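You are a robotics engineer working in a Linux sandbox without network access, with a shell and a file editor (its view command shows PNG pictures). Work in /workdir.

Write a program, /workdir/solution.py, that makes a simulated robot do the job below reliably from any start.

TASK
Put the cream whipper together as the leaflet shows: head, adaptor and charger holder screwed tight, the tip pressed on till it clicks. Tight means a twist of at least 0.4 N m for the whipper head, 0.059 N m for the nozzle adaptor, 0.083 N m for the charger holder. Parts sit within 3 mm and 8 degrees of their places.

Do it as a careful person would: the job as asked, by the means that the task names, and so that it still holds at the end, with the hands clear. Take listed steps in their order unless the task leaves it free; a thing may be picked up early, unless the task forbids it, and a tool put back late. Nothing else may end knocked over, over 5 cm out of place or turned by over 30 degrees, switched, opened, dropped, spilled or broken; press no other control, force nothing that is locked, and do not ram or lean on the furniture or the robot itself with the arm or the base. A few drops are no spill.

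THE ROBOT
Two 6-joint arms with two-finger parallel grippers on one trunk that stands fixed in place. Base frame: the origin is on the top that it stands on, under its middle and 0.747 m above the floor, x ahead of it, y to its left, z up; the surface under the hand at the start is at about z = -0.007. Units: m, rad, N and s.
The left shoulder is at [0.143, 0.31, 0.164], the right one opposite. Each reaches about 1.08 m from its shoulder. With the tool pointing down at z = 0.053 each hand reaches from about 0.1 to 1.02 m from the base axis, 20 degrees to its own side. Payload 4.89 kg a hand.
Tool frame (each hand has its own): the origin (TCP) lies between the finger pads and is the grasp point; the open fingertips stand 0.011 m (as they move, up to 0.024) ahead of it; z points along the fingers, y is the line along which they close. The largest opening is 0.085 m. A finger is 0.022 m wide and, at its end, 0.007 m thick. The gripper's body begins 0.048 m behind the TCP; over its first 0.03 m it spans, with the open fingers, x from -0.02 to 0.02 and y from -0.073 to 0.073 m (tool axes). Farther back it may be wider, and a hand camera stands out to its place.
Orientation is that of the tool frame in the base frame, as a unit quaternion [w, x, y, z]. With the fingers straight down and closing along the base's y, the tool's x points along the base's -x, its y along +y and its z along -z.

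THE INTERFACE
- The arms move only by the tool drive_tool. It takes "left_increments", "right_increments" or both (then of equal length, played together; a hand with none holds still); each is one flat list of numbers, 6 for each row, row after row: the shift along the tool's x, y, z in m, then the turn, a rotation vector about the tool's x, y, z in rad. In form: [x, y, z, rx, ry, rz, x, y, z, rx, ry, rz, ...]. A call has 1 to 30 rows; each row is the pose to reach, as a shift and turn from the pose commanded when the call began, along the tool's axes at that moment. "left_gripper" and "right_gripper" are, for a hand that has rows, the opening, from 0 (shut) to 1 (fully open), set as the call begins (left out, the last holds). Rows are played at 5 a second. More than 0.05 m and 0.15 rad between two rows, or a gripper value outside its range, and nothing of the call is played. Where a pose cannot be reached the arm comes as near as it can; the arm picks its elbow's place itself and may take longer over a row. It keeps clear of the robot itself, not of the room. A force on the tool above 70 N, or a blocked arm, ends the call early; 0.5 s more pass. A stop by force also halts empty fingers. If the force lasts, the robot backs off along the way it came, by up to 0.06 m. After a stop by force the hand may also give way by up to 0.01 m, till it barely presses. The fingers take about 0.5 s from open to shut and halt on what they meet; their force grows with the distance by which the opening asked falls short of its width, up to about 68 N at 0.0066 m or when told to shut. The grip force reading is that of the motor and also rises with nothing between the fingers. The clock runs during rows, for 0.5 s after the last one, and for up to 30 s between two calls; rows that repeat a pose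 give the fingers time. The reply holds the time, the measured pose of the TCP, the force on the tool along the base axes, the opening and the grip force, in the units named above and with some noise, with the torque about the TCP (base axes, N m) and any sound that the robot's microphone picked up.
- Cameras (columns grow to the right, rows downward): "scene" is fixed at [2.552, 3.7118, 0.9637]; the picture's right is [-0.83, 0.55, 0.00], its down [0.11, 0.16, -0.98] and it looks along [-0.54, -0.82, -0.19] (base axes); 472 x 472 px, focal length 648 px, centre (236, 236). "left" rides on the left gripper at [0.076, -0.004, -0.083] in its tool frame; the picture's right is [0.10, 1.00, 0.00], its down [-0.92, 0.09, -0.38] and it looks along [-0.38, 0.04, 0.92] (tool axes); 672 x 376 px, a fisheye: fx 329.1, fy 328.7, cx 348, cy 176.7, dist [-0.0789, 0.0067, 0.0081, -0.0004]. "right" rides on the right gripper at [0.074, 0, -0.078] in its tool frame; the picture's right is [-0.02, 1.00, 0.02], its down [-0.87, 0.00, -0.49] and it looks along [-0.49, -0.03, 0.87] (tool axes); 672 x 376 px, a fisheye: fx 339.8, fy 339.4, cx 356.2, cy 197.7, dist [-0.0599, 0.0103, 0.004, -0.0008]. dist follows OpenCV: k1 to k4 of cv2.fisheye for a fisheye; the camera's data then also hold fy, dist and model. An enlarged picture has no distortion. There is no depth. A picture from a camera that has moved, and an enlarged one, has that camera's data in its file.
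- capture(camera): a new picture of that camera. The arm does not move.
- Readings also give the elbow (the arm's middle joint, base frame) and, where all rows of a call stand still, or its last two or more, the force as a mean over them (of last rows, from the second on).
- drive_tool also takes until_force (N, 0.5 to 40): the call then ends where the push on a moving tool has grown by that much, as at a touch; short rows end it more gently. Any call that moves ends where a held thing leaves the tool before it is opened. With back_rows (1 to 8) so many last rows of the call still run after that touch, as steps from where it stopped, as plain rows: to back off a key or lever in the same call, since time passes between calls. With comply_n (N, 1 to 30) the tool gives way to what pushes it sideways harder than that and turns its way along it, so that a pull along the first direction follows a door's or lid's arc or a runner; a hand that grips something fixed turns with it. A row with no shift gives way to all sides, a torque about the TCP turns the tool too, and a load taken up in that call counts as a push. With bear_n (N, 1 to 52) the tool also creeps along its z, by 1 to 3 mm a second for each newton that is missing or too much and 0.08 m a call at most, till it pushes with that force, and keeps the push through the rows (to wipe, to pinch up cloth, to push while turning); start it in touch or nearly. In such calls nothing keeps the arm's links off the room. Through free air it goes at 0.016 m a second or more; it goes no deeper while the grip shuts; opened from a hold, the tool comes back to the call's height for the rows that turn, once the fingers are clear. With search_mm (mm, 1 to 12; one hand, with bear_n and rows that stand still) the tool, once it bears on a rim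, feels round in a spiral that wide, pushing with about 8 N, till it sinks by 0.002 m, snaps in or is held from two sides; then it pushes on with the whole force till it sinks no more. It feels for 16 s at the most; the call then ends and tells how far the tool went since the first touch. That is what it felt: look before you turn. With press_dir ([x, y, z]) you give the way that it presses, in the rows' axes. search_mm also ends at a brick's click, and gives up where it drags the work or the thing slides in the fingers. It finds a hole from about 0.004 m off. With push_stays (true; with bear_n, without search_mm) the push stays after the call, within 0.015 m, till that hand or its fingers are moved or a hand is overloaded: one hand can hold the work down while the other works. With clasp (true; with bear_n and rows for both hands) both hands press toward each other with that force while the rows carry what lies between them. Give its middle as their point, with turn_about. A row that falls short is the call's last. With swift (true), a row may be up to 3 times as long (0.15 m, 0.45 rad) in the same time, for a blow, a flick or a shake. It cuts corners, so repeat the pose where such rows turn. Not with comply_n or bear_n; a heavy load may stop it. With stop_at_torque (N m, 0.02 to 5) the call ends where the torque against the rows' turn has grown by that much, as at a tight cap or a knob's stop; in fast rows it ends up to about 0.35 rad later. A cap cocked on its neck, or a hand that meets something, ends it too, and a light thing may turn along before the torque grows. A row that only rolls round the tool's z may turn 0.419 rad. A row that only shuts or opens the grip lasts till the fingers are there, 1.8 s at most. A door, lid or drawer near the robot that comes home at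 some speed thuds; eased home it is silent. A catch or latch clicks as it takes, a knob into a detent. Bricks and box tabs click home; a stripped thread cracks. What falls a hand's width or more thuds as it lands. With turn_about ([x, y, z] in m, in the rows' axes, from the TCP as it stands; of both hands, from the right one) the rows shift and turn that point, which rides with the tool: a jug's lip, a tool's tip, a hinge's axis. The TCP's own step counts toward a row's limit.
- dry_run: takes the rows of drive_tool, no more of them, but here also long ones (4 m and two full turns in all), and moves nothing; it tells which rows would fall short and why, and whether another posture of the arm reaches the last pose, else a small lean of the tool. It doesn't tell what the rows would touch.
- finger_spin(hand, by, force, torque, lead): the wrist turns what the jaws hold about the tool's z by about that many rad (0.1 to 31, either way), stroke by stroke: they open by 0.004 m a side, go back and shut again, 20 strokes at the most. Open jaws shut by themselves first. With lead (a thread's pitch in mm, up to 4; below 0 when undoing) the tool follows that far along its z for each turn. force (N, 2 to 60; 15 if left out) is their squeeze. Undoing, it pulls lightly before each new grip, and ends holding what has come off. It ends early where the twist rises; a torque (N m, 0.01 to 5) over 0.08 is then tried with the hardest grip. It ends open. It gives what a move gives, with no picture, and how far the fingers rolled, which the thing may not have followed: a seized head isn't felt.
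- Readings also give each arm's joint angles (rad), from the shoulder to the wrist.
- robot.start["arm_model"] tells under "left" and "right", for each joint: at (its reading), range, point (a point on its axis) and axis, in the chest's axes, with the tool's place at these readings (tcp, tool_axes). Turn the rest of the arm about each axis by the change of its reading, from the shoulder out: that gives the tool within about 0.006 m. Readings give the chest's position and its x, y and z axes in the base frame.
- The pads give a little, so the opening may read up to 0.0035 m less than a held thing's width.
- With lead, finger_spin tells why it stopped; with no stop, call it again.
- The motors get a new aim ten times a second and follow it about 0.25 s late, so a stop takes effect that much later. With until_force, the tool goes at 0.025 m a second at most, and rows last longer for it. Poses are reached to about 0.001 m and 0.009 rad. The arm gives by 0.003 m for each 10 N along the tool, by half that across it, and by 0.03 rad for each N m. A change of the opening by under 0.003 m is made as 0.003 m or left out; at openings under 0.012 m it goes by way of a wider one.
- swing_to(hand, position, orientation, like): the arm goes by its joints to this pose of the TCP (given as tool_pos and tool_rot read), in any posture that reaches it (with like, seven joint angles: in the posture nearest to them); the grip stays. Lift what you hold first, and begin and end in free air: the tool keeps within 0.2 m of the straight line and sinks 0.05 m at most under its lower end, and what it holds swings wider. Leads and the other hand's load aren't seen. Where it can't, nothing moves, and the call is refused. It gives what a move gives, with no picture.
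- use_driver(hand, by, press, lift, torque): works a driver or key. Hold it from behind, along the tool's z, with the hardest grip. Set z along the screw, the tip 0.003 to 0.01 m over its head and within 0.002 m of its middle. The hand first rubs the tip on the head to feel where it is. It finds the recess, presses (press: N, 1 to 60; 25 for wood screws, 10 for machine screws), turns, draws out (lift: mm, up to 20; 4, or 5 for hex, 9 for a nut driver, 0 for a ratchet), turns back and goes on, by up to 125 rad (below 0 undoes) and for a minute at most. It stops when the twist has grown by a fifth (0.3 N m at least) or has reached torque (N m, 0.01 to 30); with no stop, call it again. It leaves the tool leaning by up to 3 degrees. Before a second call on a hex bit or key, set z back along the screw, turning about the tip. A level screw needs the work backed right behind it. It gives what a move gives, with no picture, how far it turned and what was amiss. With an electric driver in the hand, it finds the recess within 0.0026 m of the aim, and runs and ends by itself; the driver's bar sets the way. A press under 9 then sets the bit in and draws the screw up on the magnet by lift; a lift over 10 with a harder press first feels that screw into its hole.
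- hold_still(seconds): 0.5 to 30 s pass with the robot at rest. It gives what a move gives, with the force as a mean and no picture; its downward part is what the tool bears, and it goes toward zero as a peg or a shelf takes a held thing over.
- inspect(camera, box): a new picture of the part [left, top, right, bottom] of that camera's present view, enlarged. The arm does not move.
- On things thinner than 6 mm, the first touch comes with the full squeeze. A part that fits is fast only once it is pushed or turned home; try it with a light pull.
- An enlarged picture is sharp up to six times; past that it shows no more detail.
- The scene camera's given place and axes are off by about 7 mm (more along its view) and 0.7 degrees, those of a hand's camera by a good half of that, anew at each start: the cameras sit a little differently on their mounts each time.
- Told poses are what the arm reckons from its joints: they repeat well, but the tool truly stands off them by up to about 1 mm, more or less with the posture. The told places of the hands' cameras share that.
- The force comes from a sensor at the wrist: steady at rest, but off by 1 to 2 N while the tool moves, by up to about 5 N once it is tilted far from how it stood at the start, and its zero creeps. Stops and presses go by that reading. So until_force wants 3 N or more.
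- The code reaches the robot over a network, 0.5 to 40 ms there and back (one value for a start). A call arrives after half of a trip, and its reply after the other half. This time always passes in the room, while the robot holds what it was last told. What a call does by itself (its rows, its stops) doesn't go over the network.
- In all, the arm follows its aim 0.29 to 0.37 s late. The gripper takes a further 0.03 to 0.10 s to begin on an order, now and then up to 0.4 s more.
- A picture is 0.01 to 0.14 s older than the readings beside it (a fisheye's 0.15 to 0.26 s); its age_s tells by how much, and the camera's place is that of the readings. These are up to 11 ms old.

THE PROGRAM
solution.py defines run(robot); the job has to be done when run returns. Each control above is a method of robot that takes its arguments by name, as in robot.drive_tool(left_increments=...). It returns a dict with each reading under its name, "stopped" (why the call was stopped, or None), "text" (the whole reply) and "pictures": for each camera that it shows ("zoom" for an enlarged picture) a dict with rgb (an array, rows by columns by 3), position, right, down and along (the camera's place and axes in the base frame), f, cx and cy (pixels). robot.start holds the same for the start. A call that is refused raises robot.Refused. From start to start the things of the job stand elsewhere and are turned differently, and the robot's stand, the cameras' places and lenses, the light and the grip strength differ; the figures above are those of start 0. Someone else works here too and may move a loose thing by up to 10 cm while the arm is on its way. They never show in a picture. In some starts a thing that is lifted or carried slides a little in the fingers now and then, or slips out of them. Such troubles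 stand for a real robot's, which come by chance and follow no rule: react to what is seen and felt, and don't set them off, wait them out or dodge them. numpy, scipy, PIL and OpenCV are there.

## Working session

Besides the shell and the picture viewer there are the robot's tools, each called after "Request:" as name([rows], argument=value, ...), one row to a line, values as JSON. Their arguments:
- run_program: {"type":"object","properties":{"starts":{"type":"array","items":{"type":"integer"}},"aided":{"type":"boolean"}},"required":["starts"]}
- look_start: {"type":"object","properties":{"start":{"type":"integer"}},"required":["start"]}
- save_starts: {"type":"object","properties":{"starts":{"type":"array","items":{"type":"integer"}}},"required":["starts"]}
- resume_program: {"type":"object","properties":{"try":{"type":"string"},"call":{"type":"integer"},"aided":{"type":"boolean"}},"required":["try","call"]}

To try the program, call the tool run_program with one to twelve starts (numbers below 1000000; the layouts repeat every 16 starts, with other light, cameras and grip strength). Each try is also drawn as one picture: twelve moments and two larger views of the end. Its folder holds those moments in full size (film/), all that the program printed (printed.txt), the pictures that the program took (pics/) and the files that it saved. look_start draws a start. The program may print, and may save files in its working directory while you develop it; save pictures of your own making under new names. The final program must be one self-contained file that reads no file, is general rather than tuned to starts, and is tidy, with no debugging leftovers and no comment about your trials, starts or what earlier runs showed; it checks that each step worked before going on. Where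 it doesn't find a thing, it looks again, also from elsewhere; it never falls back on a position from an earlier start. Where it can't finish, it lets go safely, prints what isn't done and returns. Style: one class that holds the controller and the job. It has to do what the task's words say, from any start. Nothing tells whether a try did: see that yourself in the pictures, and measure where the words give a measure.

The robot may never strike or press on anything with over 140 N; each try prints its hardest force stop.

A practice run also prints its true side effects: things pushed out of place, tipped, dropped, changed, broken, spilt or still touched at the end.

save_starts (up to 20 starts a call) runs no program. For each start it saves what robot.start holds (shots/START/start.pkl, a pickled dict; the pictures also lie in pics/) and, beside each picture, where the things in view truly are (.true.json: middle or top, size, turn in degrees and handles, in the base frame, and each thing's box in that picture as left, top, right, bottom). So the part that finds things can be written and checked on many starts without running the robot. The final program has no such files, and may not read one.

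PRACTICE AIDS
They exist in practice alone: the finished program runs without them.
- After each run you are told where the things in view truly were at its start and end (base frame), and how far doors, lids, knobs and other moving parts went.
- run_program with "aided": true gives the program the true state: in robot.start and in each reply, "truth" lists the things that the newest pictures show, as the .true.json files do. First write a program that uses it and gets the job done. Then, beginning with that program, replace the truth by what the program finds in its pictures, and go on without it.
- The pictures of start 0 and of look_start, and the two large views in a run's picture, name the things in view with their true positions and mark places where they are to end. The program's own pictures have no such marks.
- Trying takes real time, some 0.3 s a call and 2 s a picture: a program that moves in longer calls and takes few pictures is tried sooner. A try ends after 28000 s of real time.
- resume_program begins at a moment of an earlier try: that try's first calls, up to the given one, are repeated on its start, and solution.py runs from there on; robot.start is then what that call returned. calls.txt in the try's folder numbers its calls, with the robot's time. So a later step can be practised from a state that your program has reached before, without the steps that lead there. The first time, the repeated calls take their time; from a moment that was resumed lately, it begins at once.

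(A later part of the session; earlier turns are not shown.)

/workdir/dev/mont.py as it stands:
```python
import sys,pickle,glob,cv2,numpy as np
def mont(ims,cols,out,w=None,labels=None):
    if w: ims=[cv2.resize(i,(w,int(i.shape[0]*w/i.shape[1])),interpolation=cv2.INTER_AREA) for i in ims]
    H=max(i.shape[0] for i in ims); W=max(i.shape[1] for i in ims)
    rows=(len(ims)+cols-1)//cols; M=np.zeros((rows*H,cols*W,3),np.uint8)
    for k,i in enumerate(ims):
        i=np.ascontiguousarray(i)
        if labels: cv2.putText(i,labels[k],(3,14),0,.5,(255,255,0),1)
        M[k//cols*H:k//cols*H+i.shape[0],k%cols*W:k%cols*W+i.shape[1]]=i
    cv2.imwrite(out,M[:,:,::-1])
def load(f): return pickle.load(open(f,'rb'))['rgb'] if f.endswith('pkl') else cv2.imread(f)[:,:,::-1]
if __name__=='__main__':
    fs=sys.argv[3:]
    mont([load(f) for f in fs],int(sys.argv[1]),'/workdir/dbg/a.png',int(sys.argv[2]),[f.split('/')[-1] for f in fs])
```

```bash
cd /workdir; cat src/20_vision.py
```

```text
    # ------------------------------------------------------------------ pictures

    def make_view(self, hand, picture):
        """A picture with its true camera pose and its colours relative to the table's."""
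        tool = pose(picture["position"], picture["along"], picture["right"]) @ np.linalg.inv(self.told_mount[hand])
        rgb = picture["rgb"][..., :3].astype(np.float32)
        wide = "dist" in picture
        smooth = cv2.GaussianBlur(rgb, (0, 0), 0.7 if wide else 1.1)
        mix = np.array([[1, 0, 1 / 3], [-1, -1, 1 / 3], [0, 1, 1 / 3]], np.float32)
        view = SimpleNamespace(hand=hand, wide=wide, lens=picture, tool=tool, camera=tool @ self.mount[hand],
                               opening=self.width(hand), colour=smooth @ mix * np.float32([1.2, 1.2, 1]),
                               tone=np.log(smooth + 12) @ mix, size=np.array(rgb.shape[1::-1]))
        if (hand, wide) in self.table_tone:
            self.balance(view)
        if wide:
            view.clear = ~self.robot_cover(view)
        return view

    def balance(self, view):
        """Takes the table's tone out of a view; wide and enlarged pictures each have their own cast."""
        view.tone -= self.table_tone[view.hand, view.wide]
        tone = view.tone[::6, ::6].reshape(-1, 3)
        bare = tone[np.all(np.abs(tone) < [0.06, 0.06, 0.6], 1)]
        if len(bare) > 0.15 * len(tone):
            view.tone -= np.median(bare, 0)

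    def look(self, hand):
        return self.make_view(hand, self.call("capture", camera=hand)["pictures"][hand])

    def zoom(self, hand, point, radius):
        """An enlarged picture of a ball round the point."""
        camera = self.tool(hand) @ self.mount[hand]
        middle = self.project(SimpleNamespace(camera=camera, lens=self.lens[hand]), point)
        half = max(self.lens[hand]["f"] * radius / np.linalg.norm(point - camera[:3, 3]), 45)
        middle = np.clip(middle, 20, PICTURE - 20)
        box = np.clip([middle - half, middle + half], 0, PICTURE).astype(int).ravel().tolist()
        return self.make_view(hand, self.call("inspect", camera=hand, box=box)["pictures"]["zoom"])

    @staticmethod
    def project(view, points):
        lens, local = view.lens, seen_from(view.camera, points)
        if "dist" in lens:
            across = np.hypot(local[..., 0], local[..., 1]) + 1e-12
            angle = np.minimum(np.arctan2(across, local[..., 2]), 1.6)
            gain = angle * np.polyval([*lens["dist"][::-1], 1], angle ** 2) / across
        else:
            gain = 1 / np.maximum(local[..., 2], 1e-3)
        focal = [lens["f"], lens.get("fy", lens["f"])]
        return local[..., :2] * gain[..., None] * focal + [lens["cx"] - 0.5, lens["cy"] - 0.5]

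    @staticmethod
    def sample(image, pixels, outside=None):
        """The image's values at an array of pixel positions."""
        flat = pixels.reshape(-1, 2).astype(np.float32)
        sheet = np.resize(flat, (len(flat) // 1024 + 1, 1024, 2))
        border = cv2.BORDER_REPLICATE if outside is None else cv2.BORDER_CONSTANT
        values = cv2.remap(image, sheet, None, cv2.INTER_LINEAR, borderMode=border, borderValue=(outside or 0,) * 4)
        return values.reshape((-1,) + image.shape[2:])[:len(flat)].reshape(pixels.shape[:-1] + image.shape[2:])

    @staticmethod
    def likeness(name, tone):
        """From 0 to 1, how well a tone suits a part."""
        red, blue, light = np.moveaxis(tone, -1, 0)
        margins = {
            "gasket": lambda: [(blue - 0.2) / 0.15, (blue + 0.8 * red - 0.03) / 0.1, (-red - 0.06) / 0.1],
            "piston": lambda: [(red - 0.33) / 0.2, (red + blue - 0.12) / 0.2],
            "adaptor": lambda: [(-blue - 0.25) / 0.25, (-blue - red - 0.05) / 0.2],
            "charger": lambda: [(blue - red - 0.17) / 0.16, (-red - 0.08) / 0.1, (0.08 - 0.8 * red - blue) / 0.1],
            "holder": lambda: [(-light - 0.35) / 0.3, (red + 0.02) / 0.08, (0.3 - np.hypot(red - 0.1, blue)) / 0.1],
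            "tip": lambda: [(red - 0.055) / 0.06, (light + 0.1) / 0.25, (0.25 - np.hypot(red - 0.1, blue)) / 0.1],
            "lever": lambda: [(-light - 0.5) / 0.3, (0.3 - np.hypot(red - 0.1, blue)) / 0.1],
        }
        return np.clip(0.5 + np.min(margins[name](), 0), 0, 1) if name in margins else None

    def behind_fingers(self, view, points):
        eye, ends = self.mount[view.hand][:3, 3], seen_from(view.tool, points)
        boxes = self.hand_boxes(view.hand, view.opening)[:9] + np.array([[-1], [1]]) * 0.4 * MM
        reach = (boxes[:, :, None] - eye) / (ends - eye + 1e-12)
        enter, leave = reach.min(1).max(2), reach.max(1).min(2)
        return np.any((enter < leave) & (enter < 1), 0)

    # ------------------------------------------------------------------ outlines and their fit

    @staticmethod
    def section(profile):
        """A profile's inside as a picture with five pixels to the mm."""
        image = np.zeros((700, 200), np.uint8)
        cv2.fillPoly(image, [np.round((np.array(profile) + [0, 2]) * 5).astype(np.int32)], 1)
        return cv2.erode(image, np.ones((3, 3))).astype(bool)

    @staticmethod
    def contour(profile, eye, spacing):
        """Rows of point, tangent, outward direction and rim flag for the edges of a round thing."""
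        corner = np.array(profile, float)
        side = np.roll(corner, -1, 0) - corner
        normal = unit(side)[:, ::-1] * [1, -1]
        distance, bearing = np.hypot(eye[0], eye[1]) + 1e-9, np.arctan2(eye[1], eye[0])
        rows = []
        for i, (radius, height) in enumerate(corner):
            before, after = normal[i - 1], normal[i]
            if radius > 0:
                angle = np.linspace(0, 2 * np.pi, max(int(2 * np.pi * radius / spacing), 12), endpoint=False)
                faces = [n[0] * (distance * np.cos(angle) - radius) + n[1] * (eye[2] - height) for n in (before, after)]
                convex = before[0] * after[1] > before[1] * after[0]
                rim = (faces[0] * faces[1] < 0) & convex
                crease = (np.minimum(*faces) > 0) & (before @ after < 0.8) & convex
                way, mean = heading(angle + bearing), before + after
                rows.append(np.column_stack([way * radius + UP * height, np.cross(UP, way),
                                             way * mean[0] + UP * mean[1], rim])[rim | crease])
            cosine = (after[0] * radius + after[1] * (height - eye[2])) / (after[0] * distance + 1e-12)
            if after[0] > 0 and abs(cosine) < 1:
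                count = max(int(np.linalg.norm(side[i]) / spacing), 1)
                line = corner[i] + (np.arange(count)[:, None] + 0.5) / count * side[i]
                for sign in (-1, 1):
                    plane = np.array([heading(bearing + sign * np.arccos(cosine)), UP])
                    rest = np.r_[unit(side[i]) @ plane, after @ plane, 1]
                    rows.append(np.column_stack([line @ plane, np.tile(rest, (count, 1))]))
        return np.vstack(rows)

    def solids(self, name):
        """The round things that make up a part and what is fitted on it, each with its frame in mm."""
        found = [(name, np.eye(4))]
        if name == "head":
            found += [(port, motion((x, 0, 0))) for port, x in PORTS.items()]
            found += [("lever", pose(a, b - a)) for a, b in zip(LEVER, LEVER[1:])]
        for part, (base, *_) in SEATS.items():
            if base == name and part in self.fitted:
                found.append((part, motion(seen_from(self.fitted[name], self.fitted[part][:3, 3]) / MM / self.scale)))
        return found

    def outline(self, solids, view, frame):
        """The edges of solids that a view can see: points, tangents, outward directions, and whose rim each is."""
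        inverse = np.linalg.inv(frame)
        eye = placed(inverse, view.camera[:3, 3])
        rows, owners = [], []
        for name, local in solids:
            spacing = 0.6 + max(radius for radius, _ in PROFILES[name]) / 16
            edge = self.contour(PROFILES[name], seen_from(local, eye), spacing)
            if name == "lever":
                edge = edge[edge[:, 5] > 0.9]
            if name == "bottle" and eye[2] - 122 > 0.6 * np.hypot(*eye[:2]):
                edge = edge[(edge[:, 2] > 120) | (np.arange(len(edge)) % 3 == 0)]
            turn = local[:3, :3].T
            rows.append(np.hstack([placed(local, edge[:, :3]), edge[:, 3:6] @ turn, edge[:, 6:9] @ turn]))
            owners.append(np.where(edge[:, 9] > 0, name, ""))
        rows, owners = np.vstack(rows), np.concatenate(owners)
        rays = rows[:, None, :3] + np.geomspace(0.8, 90, 44)[:, None] * unit(eye - rows[:, None, :3])
        points = placed(frame, rows[:, :3])
        hidden = self.behind_fingers(view, points)
        for name, local in solids:
            x, y, z = np.moveaxis(seen_from(local, rays), -1, 0)
            cell = np.clip(z * 5 + 10.5, 0, 699).astype(int), np.minimum(np.hypot(x, y) * 5 + 0.5, 199).astype(int)
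            hidden |= self.sections[name][cell].any(1)
        turn = frame[:3, :3].T
        return points[~hidden], rows[~hidden, 3:6] @ turn, rows[~hidden, 6:9] @ turn, owners[~hidden]

    def edge_candidates(self, view, pixels, normals, owners, reach):
        """Along each normal, the offsets and strengths of the three best edges."""
        offsets = np.arange(-reach - 4, reach + 5)
        line = pixels[:, None] + offsets[:, None] * normals[:, None]
        along = normals[:, None, ::-1] * [1, -1]
        strips = [self.sample(view.colour, line + along * k) for k in (-2, 0, 2)]
        slope = np.linalg.norm(np.gradient(np.mean(strips, 0), axis=1), axis=2)
        askew = np.linalg.norm(strips[2] - strips[0], axis=2) / 4
        strength = np.maximum(slope - 1.2 * askew - 0.4, 0)
        strength = (strength / (strength + 2.5))[:, 4:-4]
        for name in set(owners):
            mine = owners == name
            like = self.likeness(name, self.sample(view.tone, line[mine]))
            if like is not None:
                strength[mine] *= 0.3 + 0.7 * like[:, :-8] * (1 - like[:, 8:])
        low, middle, high = slope[:, 3:-5], slope[:, 4:-4], slope[:, 5:-3]
        strength[(middle < low) | (middle <= high)] = 0
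        exact = offsets[4:-4] + np.clip((high - low) / np.maximum(4 * middle - 2 * low - 2 * high, 1e-6), -0.5, 0.5)
        best = np.argsort(-strength, axis=1)[:, :3]
        return np.take_along_axis(exact, best, 1), np.take_along_axis(strength, best, 1)

    @staticmethod
    def consensus(slopes, offsets, strengths, state, tolerance, draws):
        """The change of a pose's parameters that brings most outline points onto edges, and how well each lies."""
        count, size = slopes.shape
        changes = np.zeros((1, size))

        def agreement(trials):
            miss = offsets - (trials @ slopes.T)[..., None]
            return strengths / (1 + (miss / tolerance) ** 2 / 2) ** 2

        def score(trials):
            return agreement(trials).max(2).mean(1) - 0.004 * np.sum((state + trials) ** 2, 1)

        def least_squares(weights, rows, targets):
            weighted = (rows * weights[..., None]).transpose(0, 2, 1)
            right = weighted @ targets[..., None] - tolerance ** 2 * state[:, None]
            return np.linalg.solve(weighted @ rows + tolerance ** 2 * np.eye(size), right)[..., 0]

        if draws:
            chance = strengths.ravel().astype(float) ** 3 + 1e-9
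            drawn = np.random.default_rng(0).choice(3 * count, (draws, max(size - 1, 2)), p=chance / chance.sum())
            trials = least_squares(np.ones(drawn.shape), slopes[drawn // 3], offsets.ravel()[drawn])
            changes = np.vstack([changes, trials[np.argsort(-score(trials))[:24]]])
        for _ in range(8):
            match = agreement(changes)
            changes = least_squares(match.max(2), slopes[None], offsets[np.arange(count), match.argmax(2)])
        best = changes[np.argmax(score(changes))]
        return best, agreement(best[None]).max(2)[0]

    def fit(self, views, outline, frame, pivot, spread):
        """Moves a frame until the outline lies on the views' edges.

        The spread tells how unsure the frame is: three shifts and three turns along the pivot's
        axes, then its scale. Gives the frame, how much of the outline was found (0 to 1), and how
        much of that lies all round rather than on one side.
        """
        basis = np.diag(spread)[np.asarray(spread) > 0]
        state = np.zeros(len(basis))

        def moved(values):
            change = values @ basis
            return pivot @ motion(change[:3], change[3:6]) @ np.diag([1 + change[6]] * 3 + [1]) @ np.linalg.inv(pivot)

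        for sigmas, draws in ((2.5, 700), (1.0, 400), (0.3, 200), (0, 0)):
            here = moved(state)
            nudges = [moved(state + 0.01 * axis) @ np.linalg.inv(here) for axis in np.eye(len(basis))]
            lines = []
            for view in views:
                points, tangents, outwards, owners = outline(view, here @ frame)
                pixels = self.project(view, points)
                normals = unit(self.project(view, points + 0.01 * tangents) - pixels + 1e-12)[:, ::-1] * [1, -1]
                outwards = self.project(view, points + 0.01 * outwards) - pixels
                normals *= np.sign(np.sum(outwards * normals, 1))[:, None]
                slopes = np.column_stack([np.sum((self.project(view, placed(nudge, points)) - pixels) * normals, 1)
                                          for nudge in nudges]) * 100
                inside = np.all((pixels > 3) & (pixels < view.size - 4), 1)
                if inside.sum() >= 8:
                    lines.append((view, pixels[inside], normals[inside], owners[inside], slopes[inside]))
            if not lines:
                return frame, 0.0, 0.0
            slopes = np.vstack([line[4] for line in lines])
            reach = int(np.clip(sigmas * np.percentile(np.linalg.norm(slopes, axis=1), 70), 4, 110))
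            offsets, strengths = map(np.vstack, zip(*(self.edge_candidates(*line[:4], reach) for line in lines)))
            change, found = self.consensus(slopes, offsets, strengths, state, max(1.5, reach / 14), draws)
            state += change
        one_sided = np.linalg.norm(found @ np.vstack([line[2] @ line[0].camera[:3, :2].T for line in lines]))
        return moved(state) @ frame, found.mean(), found.mean() - 0.8 * one_sided / len(found)

    def fit_part(self, views, name, frame, pivot, spread, squash=1.0):
        outline = functools.partial(self.outline, self.solids(name))
        sized = frame @ np.diag([*(np.array([1, squash, 1]) * MM * self.scale), 1])
        sized, quality, all_round = self.fit(views, outline, sized, pivot, spread)
        return SimpleNamespace(frame=pose(sized[:3, 3], sized[:3, 2], sized[:3, 0]), quality=quality,
                               all_round=all_round, scale=np.linalg.norm(sized[:3, 2]) / MM)

    def pad_outline(self, view, frame):
        """The edges of the finger pads, in the form that outline gives; the frame is the tool's, in mm."""
        inner, tip = view.opening / 2 / MM + 0.15, self.fingertip(view.opening) / MM
        outer, seam, base = inner + 6.6, inner + 1.58, tip - 37.5
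        edges = [((11, outer, base + 2), (11, outer, tip - 5), (0, 1, 0), ""),
                 ((11, seam, base + 2), (11, seam, tip - 5), (0, 1, 0), ""),
                 ((11, seam, base), (11, outer, base), (0, 0, -1), ""),
                 ((-6, inner, tip), (6, inner, tip), (0, -1, 1), "lever"),
                 ((-11, inner, base + 2), (-11, inner, tip - 5), (-1, -1, 0), "lever"),
                 ((-11, inner + 0.3, base), (-11, inner + 2, base), (-1, 0, -1), "")]
        rows, owners = [], []
        for (start, end, outward, owner), sign in itertools.product(edges, (-1, 1)):
            start, end, outward = np.array([start, end, outward]) * [1, sign, 1]
            for point in np.linspace(start, end, 14):
                rows.append([placed(frame, point), frame[:3, :3] @ unit(end - start), frame[:3, :3] @ outward])
                owners.append(owner)
        return (*np.array(rows).transpose(1, 0, 2), np.array(owners))

    def fit_mount(self, views):
        """Where a camera truly sits on its hand, from pictures of the finger pads."""
        tool, fits = views[0].tool, []
        for shift in grid([-6, 6], [0], [-15, -5, 5, 15]):
            sized = tool @ np.diag([MM, MM, MM, 1]) @ motion(shift)
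            for spread in ([4 * MM] * 3 + [0.008] * 3 + [0], [1 * MM] * 3 + [0.006] * 3 + [0]):
                sized, quality, _ = self.fit(views, self.pad_outline, sized, tool, spread)
            fits.append((quality, sized))
        quality, sized = max(fits, key=lambda fit: fit[0])
        if quality < 0.45 - self.variety:
            raise RuntimeError("the finger pads can't be made out")
        return np.linalg.inv(pose(sized[:3, 3], sized[:3, 2], sized[:3, 0])) @ views[0].camera
```

```bash
cd /workdir; cat src/30_find.py
```

```text
    # ------------------------------------------------------------------ the survey of the table

    def look_round(self, hand, point):
        """Wide pictures to all sides, with the tool at a point."""
        views = []
        q = np.fmax.reduce(self.solve(hand, pose(point, -UP, heading(np.arange(3.0)))))
        for q[5] in np.linspace(-2.5, 2.5, 5) * (1 if self.joints(hand)[5] < 0 else -1):
            if self.travel(hand, q):
                self.rest()
                views.append(self.look(hand))
        return views

    def cover(self, view, balls):
        """The part of a wide picture that balls take up."""
        mask = np.zeros(view.size[::-1], np.uint8)
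        rays = balls[:, :3] - view.camera[:3, 3]
        ahead = rays @ view.camera[:3, 2] > 0.13
        discs = pose(balls[ahead, :3], rays[ahead])
        ring = heading(np.arange(10) * np.pi / 5)
        rims = discs[:, None, :3, 3] + np.einsum("nij,kj->nki", discs[:, :3, :3], ring) * balls[ahead, 3, None, None]
        for rim in np.round(self.project(view, rims)).astype(np.int32):
            cv2.fillConvexPoly(mask, rim, 1)
        return mask > 0

    def robot_cover(self, view):
        """The part of a wide picture that shows the robot, or nothing."""
        mask = self.cover(view, np.vstack([MAST] + [self.arm_balls(hand) for hand in HANDS])).astype(np.uint8)
        for low, high in self.hand_boxes(view.hand, view.opening)[:9]:
            points = placed(view.tool, grid(*np.linspace(low - MM, high + MM, 5).T))
            cv2.fillConvexPoly(mask, cv2.convexHull(self.project(view, points).astype(np.int32)), 1)
        rows, columns = np.indices(mask.shape)
        return (mask > 0) | (np.hypot(columns - view.lens["cx"], rows - view.lens["cy"]) > 0.49 * PICTURE[0])

    @staticmethod
    def bare(view):
        """Where a view shows the table's own colour."""
        red, blue, light = np.moveaxis(cv2.GaussianBlur(view.tone, (0, 0), 0.8), -1, 0)
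        return (red > -0.09) & (red < 0.05) & (np.abs(blue) < 0.07) & (light > -0.6) & (light < 0.35)

    def gather(self, views, images, points):
        """At points, the mean of the views' images, and how many of the views see each point."""
        total, count = np.zeros(points.shape[:-1]), np.zeros(points.shape[:-1])
        for view, image in zip(views, images):
            layers = np.dstack([image * view.clear, view.clear]).astype(np.float32)
            value, seen = np.moveaxis(self.sample(layers, self.project(view, points), outside=0), -1, 0)
            total, count = total + value, count + seen
        return total / np.maximum(count, 0.5), count

    def bare_map(self, views):
        return self.gather(views, [self.bare(view) for view in views], MAP + UP * self.table)[0]

    def on_map(self, image, points):
        return self.sample(image.astype(np.float32), (points - MAP[0, 0])[..., 1::-1] / CELL, outside=0)

    def rule_out(self, views, balls):
        """Leaves out of the views what is already accounted for."""
        for view in views:
            view.clear &= ~self.cover(view, balls + [0, 0, 0, 0.004])

    def find_leaflet(self, views):
        """Finds the leaflet's stand by its straight foot, with bare table before it and at both ends."""
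        bare = self.bare_map(views)
        cells = np.dstack(np.meshgrid(np.arange(0, 0.8, CELL), np.arange(-0.8, 0.8, CELL), [self.table], indexing="ij"))
        best = None
        for angle in np.radians(np.arange(-100, 100, 1.5)):
            frame = motion(turn=UP * angle)
            turned = self.on_map(bare, placed(frame, cells))
            strip, patch = ndimage.uniform_filter(turned, (5, 95)), ndimage.uniform_filter(turned, 5)
            ends = np.minimum(np.roll(patch, 62, 1), np.roll(patch, -62, 1))
            score = (np.roll(strip, 5, 0) - strip - np.roll(strip, -10, 0) + 0.5 * ends)[5:]
            row, column = np.unravel_index(np.argmax(score), score.shape)
            if best is None or score.max() > best[0]:
                covered = column - 65 + np.nonzero(turned[row + 6, column - 65:column + 66] < 0.3)[0]
                best = score.max(), frame[:3, 0], placed(frame, cells[row + 2, covered])
        score, back, foot = best
        if score < 0.7:
            raise RuntimeError("the leaflet is not in sight")
        across = foot[-1] - foot[0]
        slope = np.linalg.norm(across) * (0.36 * back + 0.63 * UP)
        sheet = foot[0] + grid(np.linspace(0, 1, 22), np.linspace(0, 1, 17)) @ [across, slope]
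        self.leaflet = np.column_stack([sheet + 0.008 * back, np.full(len(sheet), 0.016)])
        return back

    def find_table(self, views):
        """Finds how far the table reaches."""
        labels = ndimage.label(ndimage.binary_opening(self.bare_map(views) > 0.6, iterations=3))[0]
        region = labels == 1 + np.argmax(np.bincount(labels.ravel())[1:])
        top = np.zeros(region.shape, np.uint8)
        cv2.fillConvexPoly(top, cv2.convexHull(np.argwhere(region)[:, ::-1].astype(np.int32)), 1)
        self.edge_distance = ndimage.distance_transform_edt(top) * CELL

    def find_wall(self, views, back):
        """Finds the wall behind the leaflet by the straight top of the table's dark raised rim."""
        points = MAP + UP * (self.table + RIM_HEIGHT)
        (red, count), (light, _) = (self.gather(views, [view.tone[..., i] for view in views], points) for i in (0, 2))
        rim = ndimage.binary_erosion(count > 0.5, iterations=4) & (red < 0.07) & (light < 0) & (light > -1.2)
        shade, best = light + 4 * red, 0
        for normal in heading(np.arctan2(back[1], back[0]) + np.linspace(-0.45, 0.45, 91)):
            rise = np.clip(self.on_map(shade, MAP[rim] + 0.02 * normal) - shade[rim], 0, 1.2) ** 2
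            votes = np.histogram(MAP[rim] @ normal, np.arange(0.2, 1, CELL), weights=rise)[0]
            votes = ndimage.gaussian_filter1d(votes, 1.5)
            if votes.max() > best:
                best, self.walls = votes.max(), [(normal, 0.2 + CELL * np.argmax(votes) - 0.008)]

    def find_clutter(self, views):
        """Fills with balls whatever else lies or stands on the table."""
        self.clutter = np.zeros((0, 4))
        images = [(view.tone[..., 0] > 0.07) | (view.tone[..., 2] < -0.7) for view in views]
        from_plates = ndimage.distance_transform_edt(self.floor(MAP) == self.table) * CELL
        in_reach = (np.linalg.norm(MAP, axis=2) < 0.78) & (MAP[..., 0] > -0.05)
        for height in (0.015, 0.058):
            share, count = self.gather(views, images, MAP + UP * (self.table + height))
            inside = in_reach & (self.edge_distance > 1.8 * height) & (from_plates > 0.8 * height)
            solid = ndimage.binary_opening((share > 0.75) & (count > 1.5) & inside)
            labels = ndimage.label(solid)[0]
            solid &= np.bincount(labels.ravel())[labels] > 35
            levels = self.table + np.arange(height - 0.005, 0, -0.012)
            points = MAP[::2, ::2][solid[::2, ::2]][:, None] + UP * levels[:, None]
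            balls = np.insert(points.reshape(-1, 3), 3, 0.007, axis=1)
            self.clutter = np.vstack([self.clutter, balls])
            self.rule_out(views, balls)

    def sightings(self, name, views):
        """Points at which the views may show a part, the likeliest first."""
        radius, length = self.radius(name), self.length(name)
        bare, count = self.gather(views, [self.bare(view) for view in views], MAP + UP * self.table)
        seen = (count > 0.5) & (self.floor(MAP) == self.table)
        apart = ndimage.uniform_filter(bare * seen, 30) / (ndimage.uniform_filter(1.0 * seen, 30) + 0.05)
        if name in ("bottle", "head"):
            images, heights = [~self.bare(view) for view in views], [length, 0.04]
        else:
            images = [ndimage.grey_closing(self.likeness(name, view.tone), 7) for view in views]
            heights = [min(radius, length), 0.7 * length]
        scores = []
        for height, weight in zip(heights, (1, 0.7)):
            share, count = self.gather(views, images, MAP + UP * (self.table + height))
            share = share * count / (count + 0.5)
            blur = min(radius, 0.02) * 0.55 / CELL
            spot, around = ndimage.gaussian_filter(share, blur), ndimage.gaussian_filter(share, 3 * blur + 4)
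            scores.append(weight * (spot - around))
        score = np.max(scores, 0) * np.minimum(apart, 0.6) * (self.edge_distance > 0)
        score[self.floor(MAP) > self.table] *= 0.3
        peaks = (score == ndimage.maximum_filter(score, 15)) & (score > max(0.02, 0.3 * score.max()))
        points = []
        for peak in np.argwhere(peaks)[np.argsort(-score[peaks])[:4]]:
            near = np.linalg.norm(MAP - MAP[tuple(peak)], axis=2) < max(length, 2 * radius) * 0.6
            weights = np.maximum(score[near] - 0.6 * score[tuple(peak)], 0)
            points.append(np.average(MAP[near], 0, weights) + UP * self.table)
        return points

    # ------------------------------------------------------------------ close looks

    def viewpoints(self, hand, point, height, without):
        """Two postures from which a camera sees a point from opposite sides, and how good they are."""
        lean, bearing, roll = grid([0, 0.35, 0.7], np.arange(8) * np.pi / 4, np.arange(12) * np.pi / 6)[84:].T
        along = heading(bearing) * np.tan(lean)[:, None] - UP
        frames = pose(point - along * height, along, heading(roll))
        q = self.solve(hand, frames)
        other_arm = self.standing_by(OTHER[hand], point)
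        room = self.clearance(hand, q, np.vstack([self.surroundings(), other_arm]), OPEN)
        frames, q, lean, room = (values[room > 0.008] for values in (frames, q, lean, room))
        if len(q) < 2:
            return -np.inf, []
        rays = unit((frames @ self.mount[hand])[:, :3, 3] - point)
        balls = np.vstack([self.surroundings(without), other_arm])
        nearest = np.clip(rays @ (balls[:, :3] - point).T, 0.03, height)[..., None] * rays[:, None]
        sight = (np.linalg.norm(point + nearest - balls[:, :3], axis=2) - balls[:, 3]).min(1)
        merit = 30 * np.minimum(room, 0.025) + 30 * np.minimum(sight, 0.02) - lean
        merit += self.random.normal(size=len(q)) * self.variety
        pairs = (merit[:, None] + merit - 0.5 * frames[:, :3, 0] @ frames[:, :3, 0].T
                 + 2 * np.minimum(np.linalg.norm(rays[:, None] - rays, axis=2), 0.5)
                 - 0.03 * (np.abs(q - self.joints(hand)).sum(1)[:, None] + np.abs(q[:, None] - q).sum(2)))
        return pairs.max(), q[list(np.unravel_index(np.argmax(pairs), pairs.shape))]

    def look_at(self, point, radius, height, without=()):
        """Enlarged pictures of a ball round a point from two sides, by the hand that gets there best."""
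        options = [(*self.viewpoints(hand, point, height, without), hand) for hand in self.free_hands()]
        for _, postures, hand in sorted(options, key=lambda option: -option[0]):
            views = []
            for q in postures:
                self.park(OTHER[hand], point)
                if not self.travel(hand, q, low=True):
                    break
                self.set_jaws(hand, OPEN)
                views.append(self.zoom(hand, point, radius))
            if len(views) == 2:
                return views
        raise RuntimeError("no camera gets near enough")

    def attitudes(self, name):
        """The ways in which a part can come to rest, as frames with its middle over the origin."""
        frames = []
        for tilt, bearing in np.radians(RESTS[name]):
            up = np.sin(tilt) * heading(bearing) + np.cos(tilt) * UP
            frame = np.linalg.inv(pose(UP * self.length(name) / 2, up, (0.1, 1, 0.2)))
            frame = shifted(frame, -UP * self.lowest_point(name, frame))
            turns = 1 if name != "head" and abs(frame[2, 2]) > 0.99 else 18 if name in ("head", "gasket") else 60
            frames += [motion(turn=UP * angle) @ frame for angle in np.arange(turns) * 2 * np.pi / turns]
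        return frames

    def edge_maps(self, name, view):
        """For eight directions, a reduced picture of how near an edge is that might be the part's."""
        def reduced(image):
            return cv2.resize(image, None, fx=1 / 3, fy=1 / 3, interpolation=cv2.INTER_AREA)

        down, across = np.gradient(reduced(view.colour), axis=(0, 1))
        like = self.likeness(name, reduced(view.tone))
        weight = 1 if like is None else 0.2 + 0.8 * cv2.dilate(like, np.ones((5, 5)))
        maps = []
        for x, y, _ in heading(np.arange(8) * np.pi / 8):
            slope, askew = (np.linalg.norm(a * across + b * down, axis=2) for a, b in ((x, y), (y, -x)))
            strength = np.maximum(slope - 1.2 * askew - 1, 0)
            maps.append(cv2.GaussianBlur(cv2.dilate(weight * strength / (strength + 5), np.ones((3, 3))), (0, 0), 1.2))
        return np.pad(maps, ((0, 0), (1, 1), (1, 1)))

    def rough_matches(self, name, views, point):
        """A few different resting frames near a point in which a part's outline best matches the views' edges."""
        steps = np.arange(-15, 16) * 1.5 * MM
        shifts = grid(steps, steps, [0, 0.007, 0.014])
        maps = [self.edge_maps(name, view) for view in views]
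        matches = []
        for frame in shifted(np.array(self.attitudes(name)), point):
            score, sized = np.zeros(len(shifts)), frame @ np.diag([MM * self.scale] * 3 + [1])
            for view, edges in zip(views, maps):
                points, tangents, _, _ = self.outline(self.solids(name), view, sized)
                points, tangents = points[::2], tangents[::2]
                pixels = self.project(view, points)
                x, y = (self.project(view, points + 0.01 * tangents) - pixels).T
                direction = np.round(np.arctan2(-x, y) * 8 / np.pi).astype(int) % 8
                slopes = np.array([self.project(view, points + MM * axis) - pixels for axis in np.eye(3)]) / MM
                cells = np.clip((pixels + np.tensordot(shifts, slopes, 1) + 3.5) / 3, 0, view.size // 3 + 1).astype(int)
                score += edges[direction, cells[..., 1], cells[..., 0]].sum(1) / (len(points) + 10)
            score *= np.where(shifts[:, 2] > 0, 0.85, 1)
            matches.append((score.max(), shifted(frame, shifts[np.argmax(score)])))
        chosen = [frame for _, frame in matches[:2 * (name != "head")]]
        for _, frame in sorted(matches, key=lambda match: -match[0]):
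            if all(np.abs(frame - other)[:3, :3].max() > 0.2 for other in chosen):
                chosen.append(frame)
        return chosen[:5]

    def refine(self, name, views, frame, rise=0.0, lean=0.0, sizing=0.0):
        """Fits a resting part; its height, its tilt and its size may be unsure, too."""
        turn = 0.08 if name == "head" or abs(frame[2, 2]) < 0.999 else 0
        spread = [2 * MM, 2 * MM, rise, lean, lean, turn, sizing]
        return self.fit_part(views, name, frame, pose(self.middle(name, frame)), spread)

    def recognise(self, name, views, point):
        """The best fit of a part near a point, where it lies flat or leans on something."""
        def height(fit):
            return self.lowest_point(name, fit.frame) - self.table

        sizing = 0.03 if name == "gasket" and "bottle" not in self.parts else 0
        fits = [self.refine(name, views, frame, sizing=sizing) for frame in self.rough_matches(name, views, point)]
        flat = max(fits, key=lambda fit: fit.quality * (1 if height(fit) < 3 * MM else 0.85))
        leaning = self.refine(name, views, flat.frame, 2 * MM, 0.1, sizing)
        if height(leaning) < -3 * MM or 0.8 * leaning.quality < flat.quality:
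            return flat
        if height(leaning) < 3.5 * MM:
            leaning.frame = shifted(leaning.frame, -UP * height(leaning))
        return leaning

    def examine(self, name, point, best=0.0):
        """Looks closely at a place and notes the part if it shows better than so far; gives how well it has shown."""
        middle = point + UP * (0.07 if name == "bottle" else 0.015)
        try:
            views = self.look_at(middle, max(self.length(name) / 2, 1.2 * self.radius(name)) + 0.022, 0.15)
        except RuntimeError:
            return best
        fit = self.recognise(name, views, point)
        if fit.all_round / LEAST_FIT[name] < max(best, 1):
            return best
        self.scale = fit.scale
        self.note(name, fit.frame)
        return fit.all_round / LEAST_FIT[name]

    def find(self, name, points, best=0.0):
        """Examines places until a part is surely at one of them; gives how well it has shown, or 0."""
        for point in points:
            if best < SURE:
                best = self.examine(name, point, best)
        return best

    def search(self, name):
        """Looks for a part where it was last, then from above that place, then from elsewhere."""
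        lookouts = grid([0.15, 0.45], [-0.35, 0.0, 0.35], [0.38])
        lookouts[:, :2] += self.random.normal(size=(6, 2)) * 0.15 * self.variety
        seats, best = [self.seat(name, 2)] if self.hold is not None and name in SEATS else [], 0.0
        if name in self.last_seen:
            last = self.last_seen[name]
            near = [seat for seat in seats if np.hypot(*(last - seat)[:2]) < 0.02 and last[2] > seat[2] - 3 * MM]
            best = self.find(name, [np.r_[last[:2], self.table]] if last[2] < self.table + 0.03 else near)
            lookouts = np.vstack([np.r_[last[:2], 0.32], lookouts[np.argsort(np.linalg.norm(lookouts - last, axis=1))]])
        for count, point in enumerate(lookouts):
            if best > SURE or (best and count > 12 * self.variety):
                break
            hand = min(self.free_hands(), key=lambda hand: abs(from_shoulder(hand, point) - 0.55))
            self.park(OTHER[hand], point)
            self.set_jaws(hand, OPEN)
            views = self.look_round(hand, point)
            self.rule_out(views, self.surroundings())
            if len(views) > 1:
                best = self.find(name, self.sightings(name, views), best)
        return best or self.find(name, seats)

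    def note(self, name, frame):
        """Notes where a part is; what is fitted together moves as one."""
        self.parts[name] = frame
        if name in self.fitted:
            bottle = frame @ np.linalg.inv(self.fitted[name])
            self.parts.update({part: bottle @ local for part, local in self.fitted.items()})

    def forget(self, name):
        for part in self.fitted if name in self.fitted else [name]:
            self.last_seen[part] = self.footprint(part, self.parts.pop(part))

    def zoom_on(self, hand, name, frame):
        self.rest()
        return self.zoom(hand, self.middle(name, frame), max(0.6 * self.length(name), 1.5 * self.radius(name)) + 0.008)

    def sight(self, hand, name):
        """Measures a part afresh from where the hand is, and makes sure that it has stayed in place."""
        before, from_side = self.parts[name], self.tool(hand)[2, 2] > -0.2
        fit = self.refine(name, [self.zoom_on(hand, name, before)], before, 2 * MM * from_side)
        fit.frame[2, 3] = before[2, 3]
        moved = np.linalg.norm(self.middle(name, fit.frame) - self.middle(name, before))
        if fit.quality < LEAST_FIT[name] * (1.35 - self.variety) or moved > (5 + 10 * self.variety) * MM:
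            self.forget(name)
            raise RuntimeError(f"the {name} is no longer where it was")
        self.note(name, fit.frame)

    def measure(self, name):
        """Sees from two sides exactly where the top of the bottle, or the head on it, is."""
        frame = self.parts[name]
        top = placed(frame, UP * self.length(name))
        stacked = [part for part in self.parts if part in self.fitted or self.on_seat(part)]
        summit = max(self.parts[part][2, 3] + self.length(part) for part in stacked)
        views = self.look_at(top + UP * 0.01, 0.048, max(summit - top[2] + 0.03, 0.055), stacked)
        spread = [2 * MM, 2 * MM, 1.5 * MM, 0, 0, 0.1 * (name == "head"), 0]
        starts = [frame @ motion(turn=UP * angle) for angle in (0, -0.35, 0.35)[:3 if name == "head" else 1]]
        fits = [self.fit_part(views, name, start, pose(top), spread) for start in starts]
        fit = max(fits, key=lambda fit: fit.quality)
        if fit.quality < LEAST_FIT[name]:
            raise RuntimeError(f"the {name} can't be made out")
        fit.frame[2, 3] = frame[2, 3]
        self.note(name, fit.frame)
```

```bash
cd /workdir; cat dev/full.py; cat dev/off.py; cat dev/dump2.py
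```

```text
import pickle, time, traceback, re
np.set_printoptions(precision=4, suppress=True, linewidth=200)
def mm(v): return '(' + ' '.join('%.1f' % (x * 1e3) for x in np.ravel(v)) + ')'
class Dev(WhipperAssembler):
    n = 0; calls = 0; SAVE = True; LIMIT = 6000
    def __init__(s, robot):
        s.truth = {}; s.fresh = set(); s.t0 = time.time(); s.tag = ''; s.heed(robot.start); super().__init__(robot)
    def heed(s, r):
        if r.get('truth'):
            s.fresh = {t['name'].split()[-1] for t in r['truth']}
            for t in r['truth']: s.truth[t['name'].split()[-1]] = t
    def log(s, *a):
        with open('log.txt', 'a') as f: print('#%d' % s.calls, *a, file=f)
    def call(s, control, **k):
        r = super().call(control, **k); s.heed(r); s.calls += 1
        if time.time() - s.t0 > s.LIMIT: print('TIME OUT'); raise SystemExit
        extra = [re.sub(r'; the commanded pose.*', '', l) for l in r['text'].split('\n') if not l.startswith(('left_', 'right_', 'time_s', 'chest', 'head pan', 'left joints', 'right joints', 'stops so far')) and 'of its own' not in l and l]
        opts = {a: (round(b, 3) if isinstance(b, float) else b) for a, b in k.items() if 'increments' not in a and a not in ('press_dir', 'turn_about', 'hand') and not ('gripper' in a and b > 0)}
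        h = k.get('hand') or ('left' if 'left_increments' in k else 'right' if 'right_increments' in k else None)
        g = s.reading
        if h and (extra or opts): s.log('   .', h[0].upper(), opts, extra, mm(g[h + '_tool_pos']), 'F', g[h + '_force'], 'M', g[h + '_ft_torque'], 'w', g[h + '_grip_width'])
        if control in ('capture', 'inspect') and s.SAVE:
            h = k['camera']; p = r['pictures']['zoom' if control == 'inspect' else h]
            who = [f.name for f in traceback.extract_stack() if f.name in ('calibrate', 'search', 'examine', 'sight', 'measure', 'measure_grip')]
            p = dict(p, rgb=cv2.imencode('.jpg', p['rgb'][..., :3], [cv2.IMWRITE_JPEG_QUALITY, 97])[1], hand=h, state={k: v for k, v in g.items() if k not in ('pictures', 'text', 'truth')}, truth=dict(s.truth), me=s.state(small=True), calls=s.calls)
            pickle.dump(p, open(f'p{s.calls:04d}_{who[-1] if who else "x"}_{s.tag}.pkl', 'wb'))
        return r
    KEYS = ('parts', 'last_seen', 'fitted', 'scale', 'table', 'walls', 'mount', 'table_tone', 'held', 'worker', 'helper', 'hold', 'site', 'truth', 'calls', 'leaflet', 'clutter', 'edge_distance')
    def state(s, small=False):
        d = {k: getattr(s, k) for k in s.KEYS[:-3 if small else None]}
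        if not small: d['edge_distance'] = d['edge_distance'].astype(np.float16); d['reading0'] = {k: v for k, v in s.reading.items() if k not in ('pictures', 'text', 'truth')}
        return d
    def report(s, e):
        tb = traceback.extract_tb(e.__traceback__)
        s.log('!! SETBACK', repr(e), '<'.join(f.name for f in tb[::-1] if 'super()' not in (f.line or '')))
        pickle.dump(s.state(), open(f'state{s.calls}.pkl', 'wb'))
        if not isinstance(e, RuntimeError): traceback.print_exc(); s.bug = True
    bug = False
    def recover(s):
        if s.bug: raise SystemExit
        super().recover()
    def off(s, n, F=None):
        if n not in s.fresh or (F is None and n not in s.parts): return ''
        t = s.truth[n]; F = s.parts[n] if F is None else F; c = np.array(t['centre'], float); a = np.radians(t['yaw'])
        if n == 'head' and t['tilt'] < 10:
            c = np.r_[c[:2], t['foot_top_z'][0]] - heading(a + np.pi / 2) * (t['size'][1] - t['size'][0]) / 2
            return 'ERR %s yaw %.0f tilt %d' % (mm(F[:3, 3] - c), (np.degrees(np.arctan2(F[1, 0], F[0, 0]) - a) + 180) % 360 - 180, t['tilt'])
        return 'ERR %s tilt %.0f/%d' % (mm(s.middle(n, F) - c), np.degrees(np.arccos(np.clip(F[2, 2], -1, 1))), t['tilt'])
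    def fit_part(s, views, name, *a, **k):
        r = super().fit_part(views, name, *a, **k); s.qs.append(round(float(r.quality), 2)); return r
    qs = []
    def examine(s, n, p, *a):
        s.tag = n; s.qs = []; r = super().examine(n, p, *a); s.log('examine', n, mm(p), 'x%d' % (r * 10), s.qs, s.off(n), 'scale %.3f' % s.scale if n == 'gasket' else ''); return r
    def sight(s, h, n):
        s.tag = n; s.qs = []; b = s.parts[n]
        try: super().sight(h, n)
        finally: s.log('sight', h, n, s.qs, mm((s.parts[n] - b)[:3, 3]) if n in s.parts else '', s.off(n))
    def measure(s, n):
        s.tag = n; s.qs = []; b = s.parts[n]
        try: super().measure(n)
        finally: s.log('measure', n, s.qs, mm((s.parts[n] - b)[:3, 3]) if n in s.parts else '', s.off(n))
    def measure_grip(s, h):
        g = s.held[h]; s.tag = g.name; s.qs = []; b = g.frame
        try: return super().measure_grip(h)
        finally: s.log('grip', g.name, s.qs, mm((g.frame - b)[:3, 3]), '%.1fdeg' % np.degrees(np.linalg.norm(step_between(b, g.frame)[3:])), s.off(g.name, s.tool(h) @ g.frame))
    def feel_table(s, v):
        super().feel_table(v); t = s.truth.get('bottle'); s.log('table', mm(s.table), t and (t['foot_top_z'], 'scale %.3f' % (t['size'][2] / .122)))
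    def choose_site(s):
        t = time.time(); r = super().choose_site(); s.log('SITE', r, s.helper, r and (mm(s.site), mm(s.parts['bottle'][:3, 3]), s.hold.round(2)), '%.0fs' % (time.time() - t)); return r
    def take(s, h, n, pick):
        s.log('TAKE', h, n, 'lean %.0f' % (np.degrees(np.arccos(-pick[2, 2].clip(-1, 1))) * np.sign(pick[2, 0] + 1e-6)), 'to axis %.0f' % np.degrees(np.arccos(np.clip(-pick[:3, 2] @ s.parts[n][:3, 2], -1, 1)))); super().take(h, n, pick)
    def relocate(s, n, spots=None):
        s.log('RELOCATE', n); super().relocate(n, spots)
    def choose_drag(s, n):
        r = super().choose_drag(n)
        if r: s.log('DRAG', r[0], n, 'at', mm(s.middle(n, s.parts[n])), 'axis', s.parts[n][:3, 2].round(2), 'by', mm(r[2]), 'z', r[1][:3, 2].round(2), 'y', r[1][:3, 1].round(2))
        return r
    def foot_above(s, h, stage):
        r = super().foot_above(h, stage)
        if stage < 2: s.log('foot', s.held[h].name, mm((s.tool(h) @ s.held[h].frame)[:3, 3] - s.seat(s.held[h].name, 1)))
        return r
    def twist(s, h): r = super().twist(h); s.tw.append(r); return r
    tw = []
    def tighten(s, n):
        s.tw = []; r = super().tighten(n); s.log('TWIST', n, '%.2f' % r, s.tw); return r
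    def work_free(s, n):
        s.tw = []; log = s.log; s.log = lambda *a: None
        try: super().work_free(n)
        finally: s.log = log; s.log('WORKED', len(s.tw), 'grip', s.reading[s.helper + '_finger_force'], s.tw[:14], s.tw[-14:])
    def fasten(s, n):
        try: super().fasten(n)
        finally:
            if 'truth' in s.robot.start and 'bottle' in s.parts: s.tag = n; s.zoom(s.helper, s.parts['bottle'][:3, 3] + UP * .165 * s.scale, .06)
            if n in s.parts: s.log('HOME', n, mm(s.parts[n][2, 3] - s.seat(n, 2)[2]), s.off(n))
    def persist(s, step, *a):
        r = super().persist(step, *a); s.log('=====', step.__name__, *a, r, 'sim %.0fs real %.0fs' % (s.reading['time_s'], time.time() - s.t0))
        pickle.dump(s.state(), open(f'state{s.calls}.pkl', 'wb')); return r
def run(robot):
    try: Dev(robot).assemble()
    except SystemExit: pass
"""offline harness"""
import glob,pickle,time,sys
exec(''.join(open(f).read() for f in sorted(glob.glob('/workdir/src/[0-9]*.py'))))
from mont import mont
np.set_printoptions(precision=4,suppress=True,linewidth=170)
def loadp(pat): return [pickle.load(open(f,'rb')) for f in sorted(glob.glob(pat))]
def machine(start):
    return WhipperAssembler(SimpleNamespace(start=pickle.load(open(f'/workdir/shots/{start}/start.pkl','rb'))))
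def view(m,p):
    m.reading.update(p['state']); return m.make_view(p['hand'],p)
def draw(m,v,pts,im=None,col=(255,0,255)):
    im=np.ascontiguousarray(v.lens['rgb'][...,:3]).copy() if im is None else im
    for u in m.project(v,pts):
        if np.all(abs(u)<3000): cv2.circle(im,tuple(int(x) for x in np.round(u*8)),10,col,-1,cv2.LINE_AA,3)
    return im
def drawpart(m,v,name,F,im=None,col=(255,0,255),s=None):
    return draw(m,v,m.outline(m.solids(name),v,F@np.diag([MM*(s or m.scale)]*3+[1]))[0],im,col)
def loadj(pat):
    P=loadp(pat if pat.startswith('/') else '/workdir/runs/'+pat)
    for p in P:
        if p['rgb'].ndim<3: p['rgb']=cv2.imdecode(p['rgb'],1)
    return P
def revive(run,p):
    """the machine as it was when picture p was taken"""
    import re
    m=machine(0); fs=sorted(glob.glob(f'/workdir/runs/{run}/state*.pkl'),key=lambda f:int(re.findall(r'state(\d+)',f)[0]))
    if fs: d=pickle.load(open(fs[0],'rb')); d['edge_distance']=d['edge_distance'].astype(float); m.__dict__.update(d)
    m.__dict__.update(p['me']); m.reading.update(p['state'])
    for h in HANDS:
        for f in sorted(glob.glob(f'/workdir/runs/{run}/p*calibrate*.pkl')):
            c=pickle.load(open(f,'rb'))
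            if c['hand']==h and 'dist' in c:
                r=dict(m.reading); m.reading.update(c['state']); m.told_mount[h]=np.linalg.inv(m.tool(h))@pose(c['position'],c['along'],c['right']); m.lens[h]={k:c[k] for k in ('f','fy','cx','cy','dist')}; m.reading=r; break
    return m
def restore(run,call):
    """the machine at a saved state"""
    p=loadp(f'/workdir/runs/{run}/p0006*')[0] if glob.glob(f'/workdir/runs/{run}/p0006*') else loadp(sorted(glob.glob(f'/workdir/runs/{run}/p0*'))[0])[0]
    m=revive(run,p); d=pickle.load(open(f'/workdir/runs/{run}/state{call}.pkl','rb')); d['edge_distance']=d['edge_distance'].astype(float)
    m.reading.update(d.pop('reading0')); m.__dict__.update(d); return m
import os
def tones(run,old):
    """old runs: a stand-in for the enlarged pictures' table tone"""
    if not old or isinstance(next(iter(old)),tuple): return old
    f=f'/tmp/T{run}.pkl'
    if not os.path.exists(f):
        mix=np.array([[1,0,1/3],[-1,-1,1/3],[0,1,1/3]],np.float32); T={h:[] for h in HANDS}
        for g in sorted(glob.glob(f'/workdir/runs/{run}/p*examine*')+glob.glob(f'/workdir/runs/{run}/p*sight*')):
            p=loadj(g)[0]; T[p['hand']].append(np.median((np.log(p['rgb'][::8,::8].astype(np.float32)+12)@mix).reshape(-1,3),0))
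        pickle.dump({h:np.median(t,0) for h,t in T.items() if t},open(f,'wb'))
    Z=pickle.load(open(f,'rb')); new={(h,True):t for h,t in old.items()}
    new.update({(h,False):np.float32(np.r_[Z.get(h,t)[:2],t[2]]) for h,t in old.items()}); return new
_revive,_restore=revive,restore
def revive(run,p): m=_revive(run,p); m.table_tone=tones(run,m.table_tone); return m
def restore(run,c): m=_restore(run,c); m.table_tone=tones(run,m.table_tone); return m
class Dump(Dev):
    LIMIT = 2400
    def dump(s, n):
        """exercise: lets a part fall on its edge from a few cm so that it may land the wrong way up"""
        s.arrange(); s.locate(n); h = s.worker
        pick = s.choose_pick(h, n, s.helping_arm())
        if pick is None: return s.relocate(n)
        spots = s.handy_spots(n)
        s.take(h, n, pick)
        for tilt, height in ((1.85, .14), (1.75, .12), (1.6, .1)):
            F = pose((spots + UP * height)[:, None], heading(np.arange(12) * np.pi / 6) * np.sin(tilt) - UP * np.cos(tilt), UP).reshape(-1, 4, 4)
            q = s.solve(h, F); ok = s.clearance(h, q, s.obstacles(h), OPEN) > .01
            if ok.any(): break
        s.go(h, min(q[ok], key=lambda p: np.abs(p - s.joints(h)).max()))
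        g = s.held[h]; s.set_jaws(h, OPEN); s.held[h] = None; s.note(n, s.tool(h) @ g.frame); s.forget(n)
        s.withdraw(h, UP * .08); s.locate(n); s.log('DUMPED', n, s.parts[n][2, :3].round(2), mm(s.parts[n][:3, 3]), s.off(n))
    def assemble(s):
        s.persist(s.survey)
        for n in ('gasket', 'head'):
            for _ in range(3):
                if n == 'head' and n in s.parts and s.parts[n][2, 2] > .9: s.persist(s.dump, n)
            if not s.persist(s.add, n): break
        s.persist(s.clear_away); print('fitted', list(s.fitted))
ATTEMPTS = 5
def run(robot):
    try: Dump(robot).assemble()
    except SystemExit: pass
```

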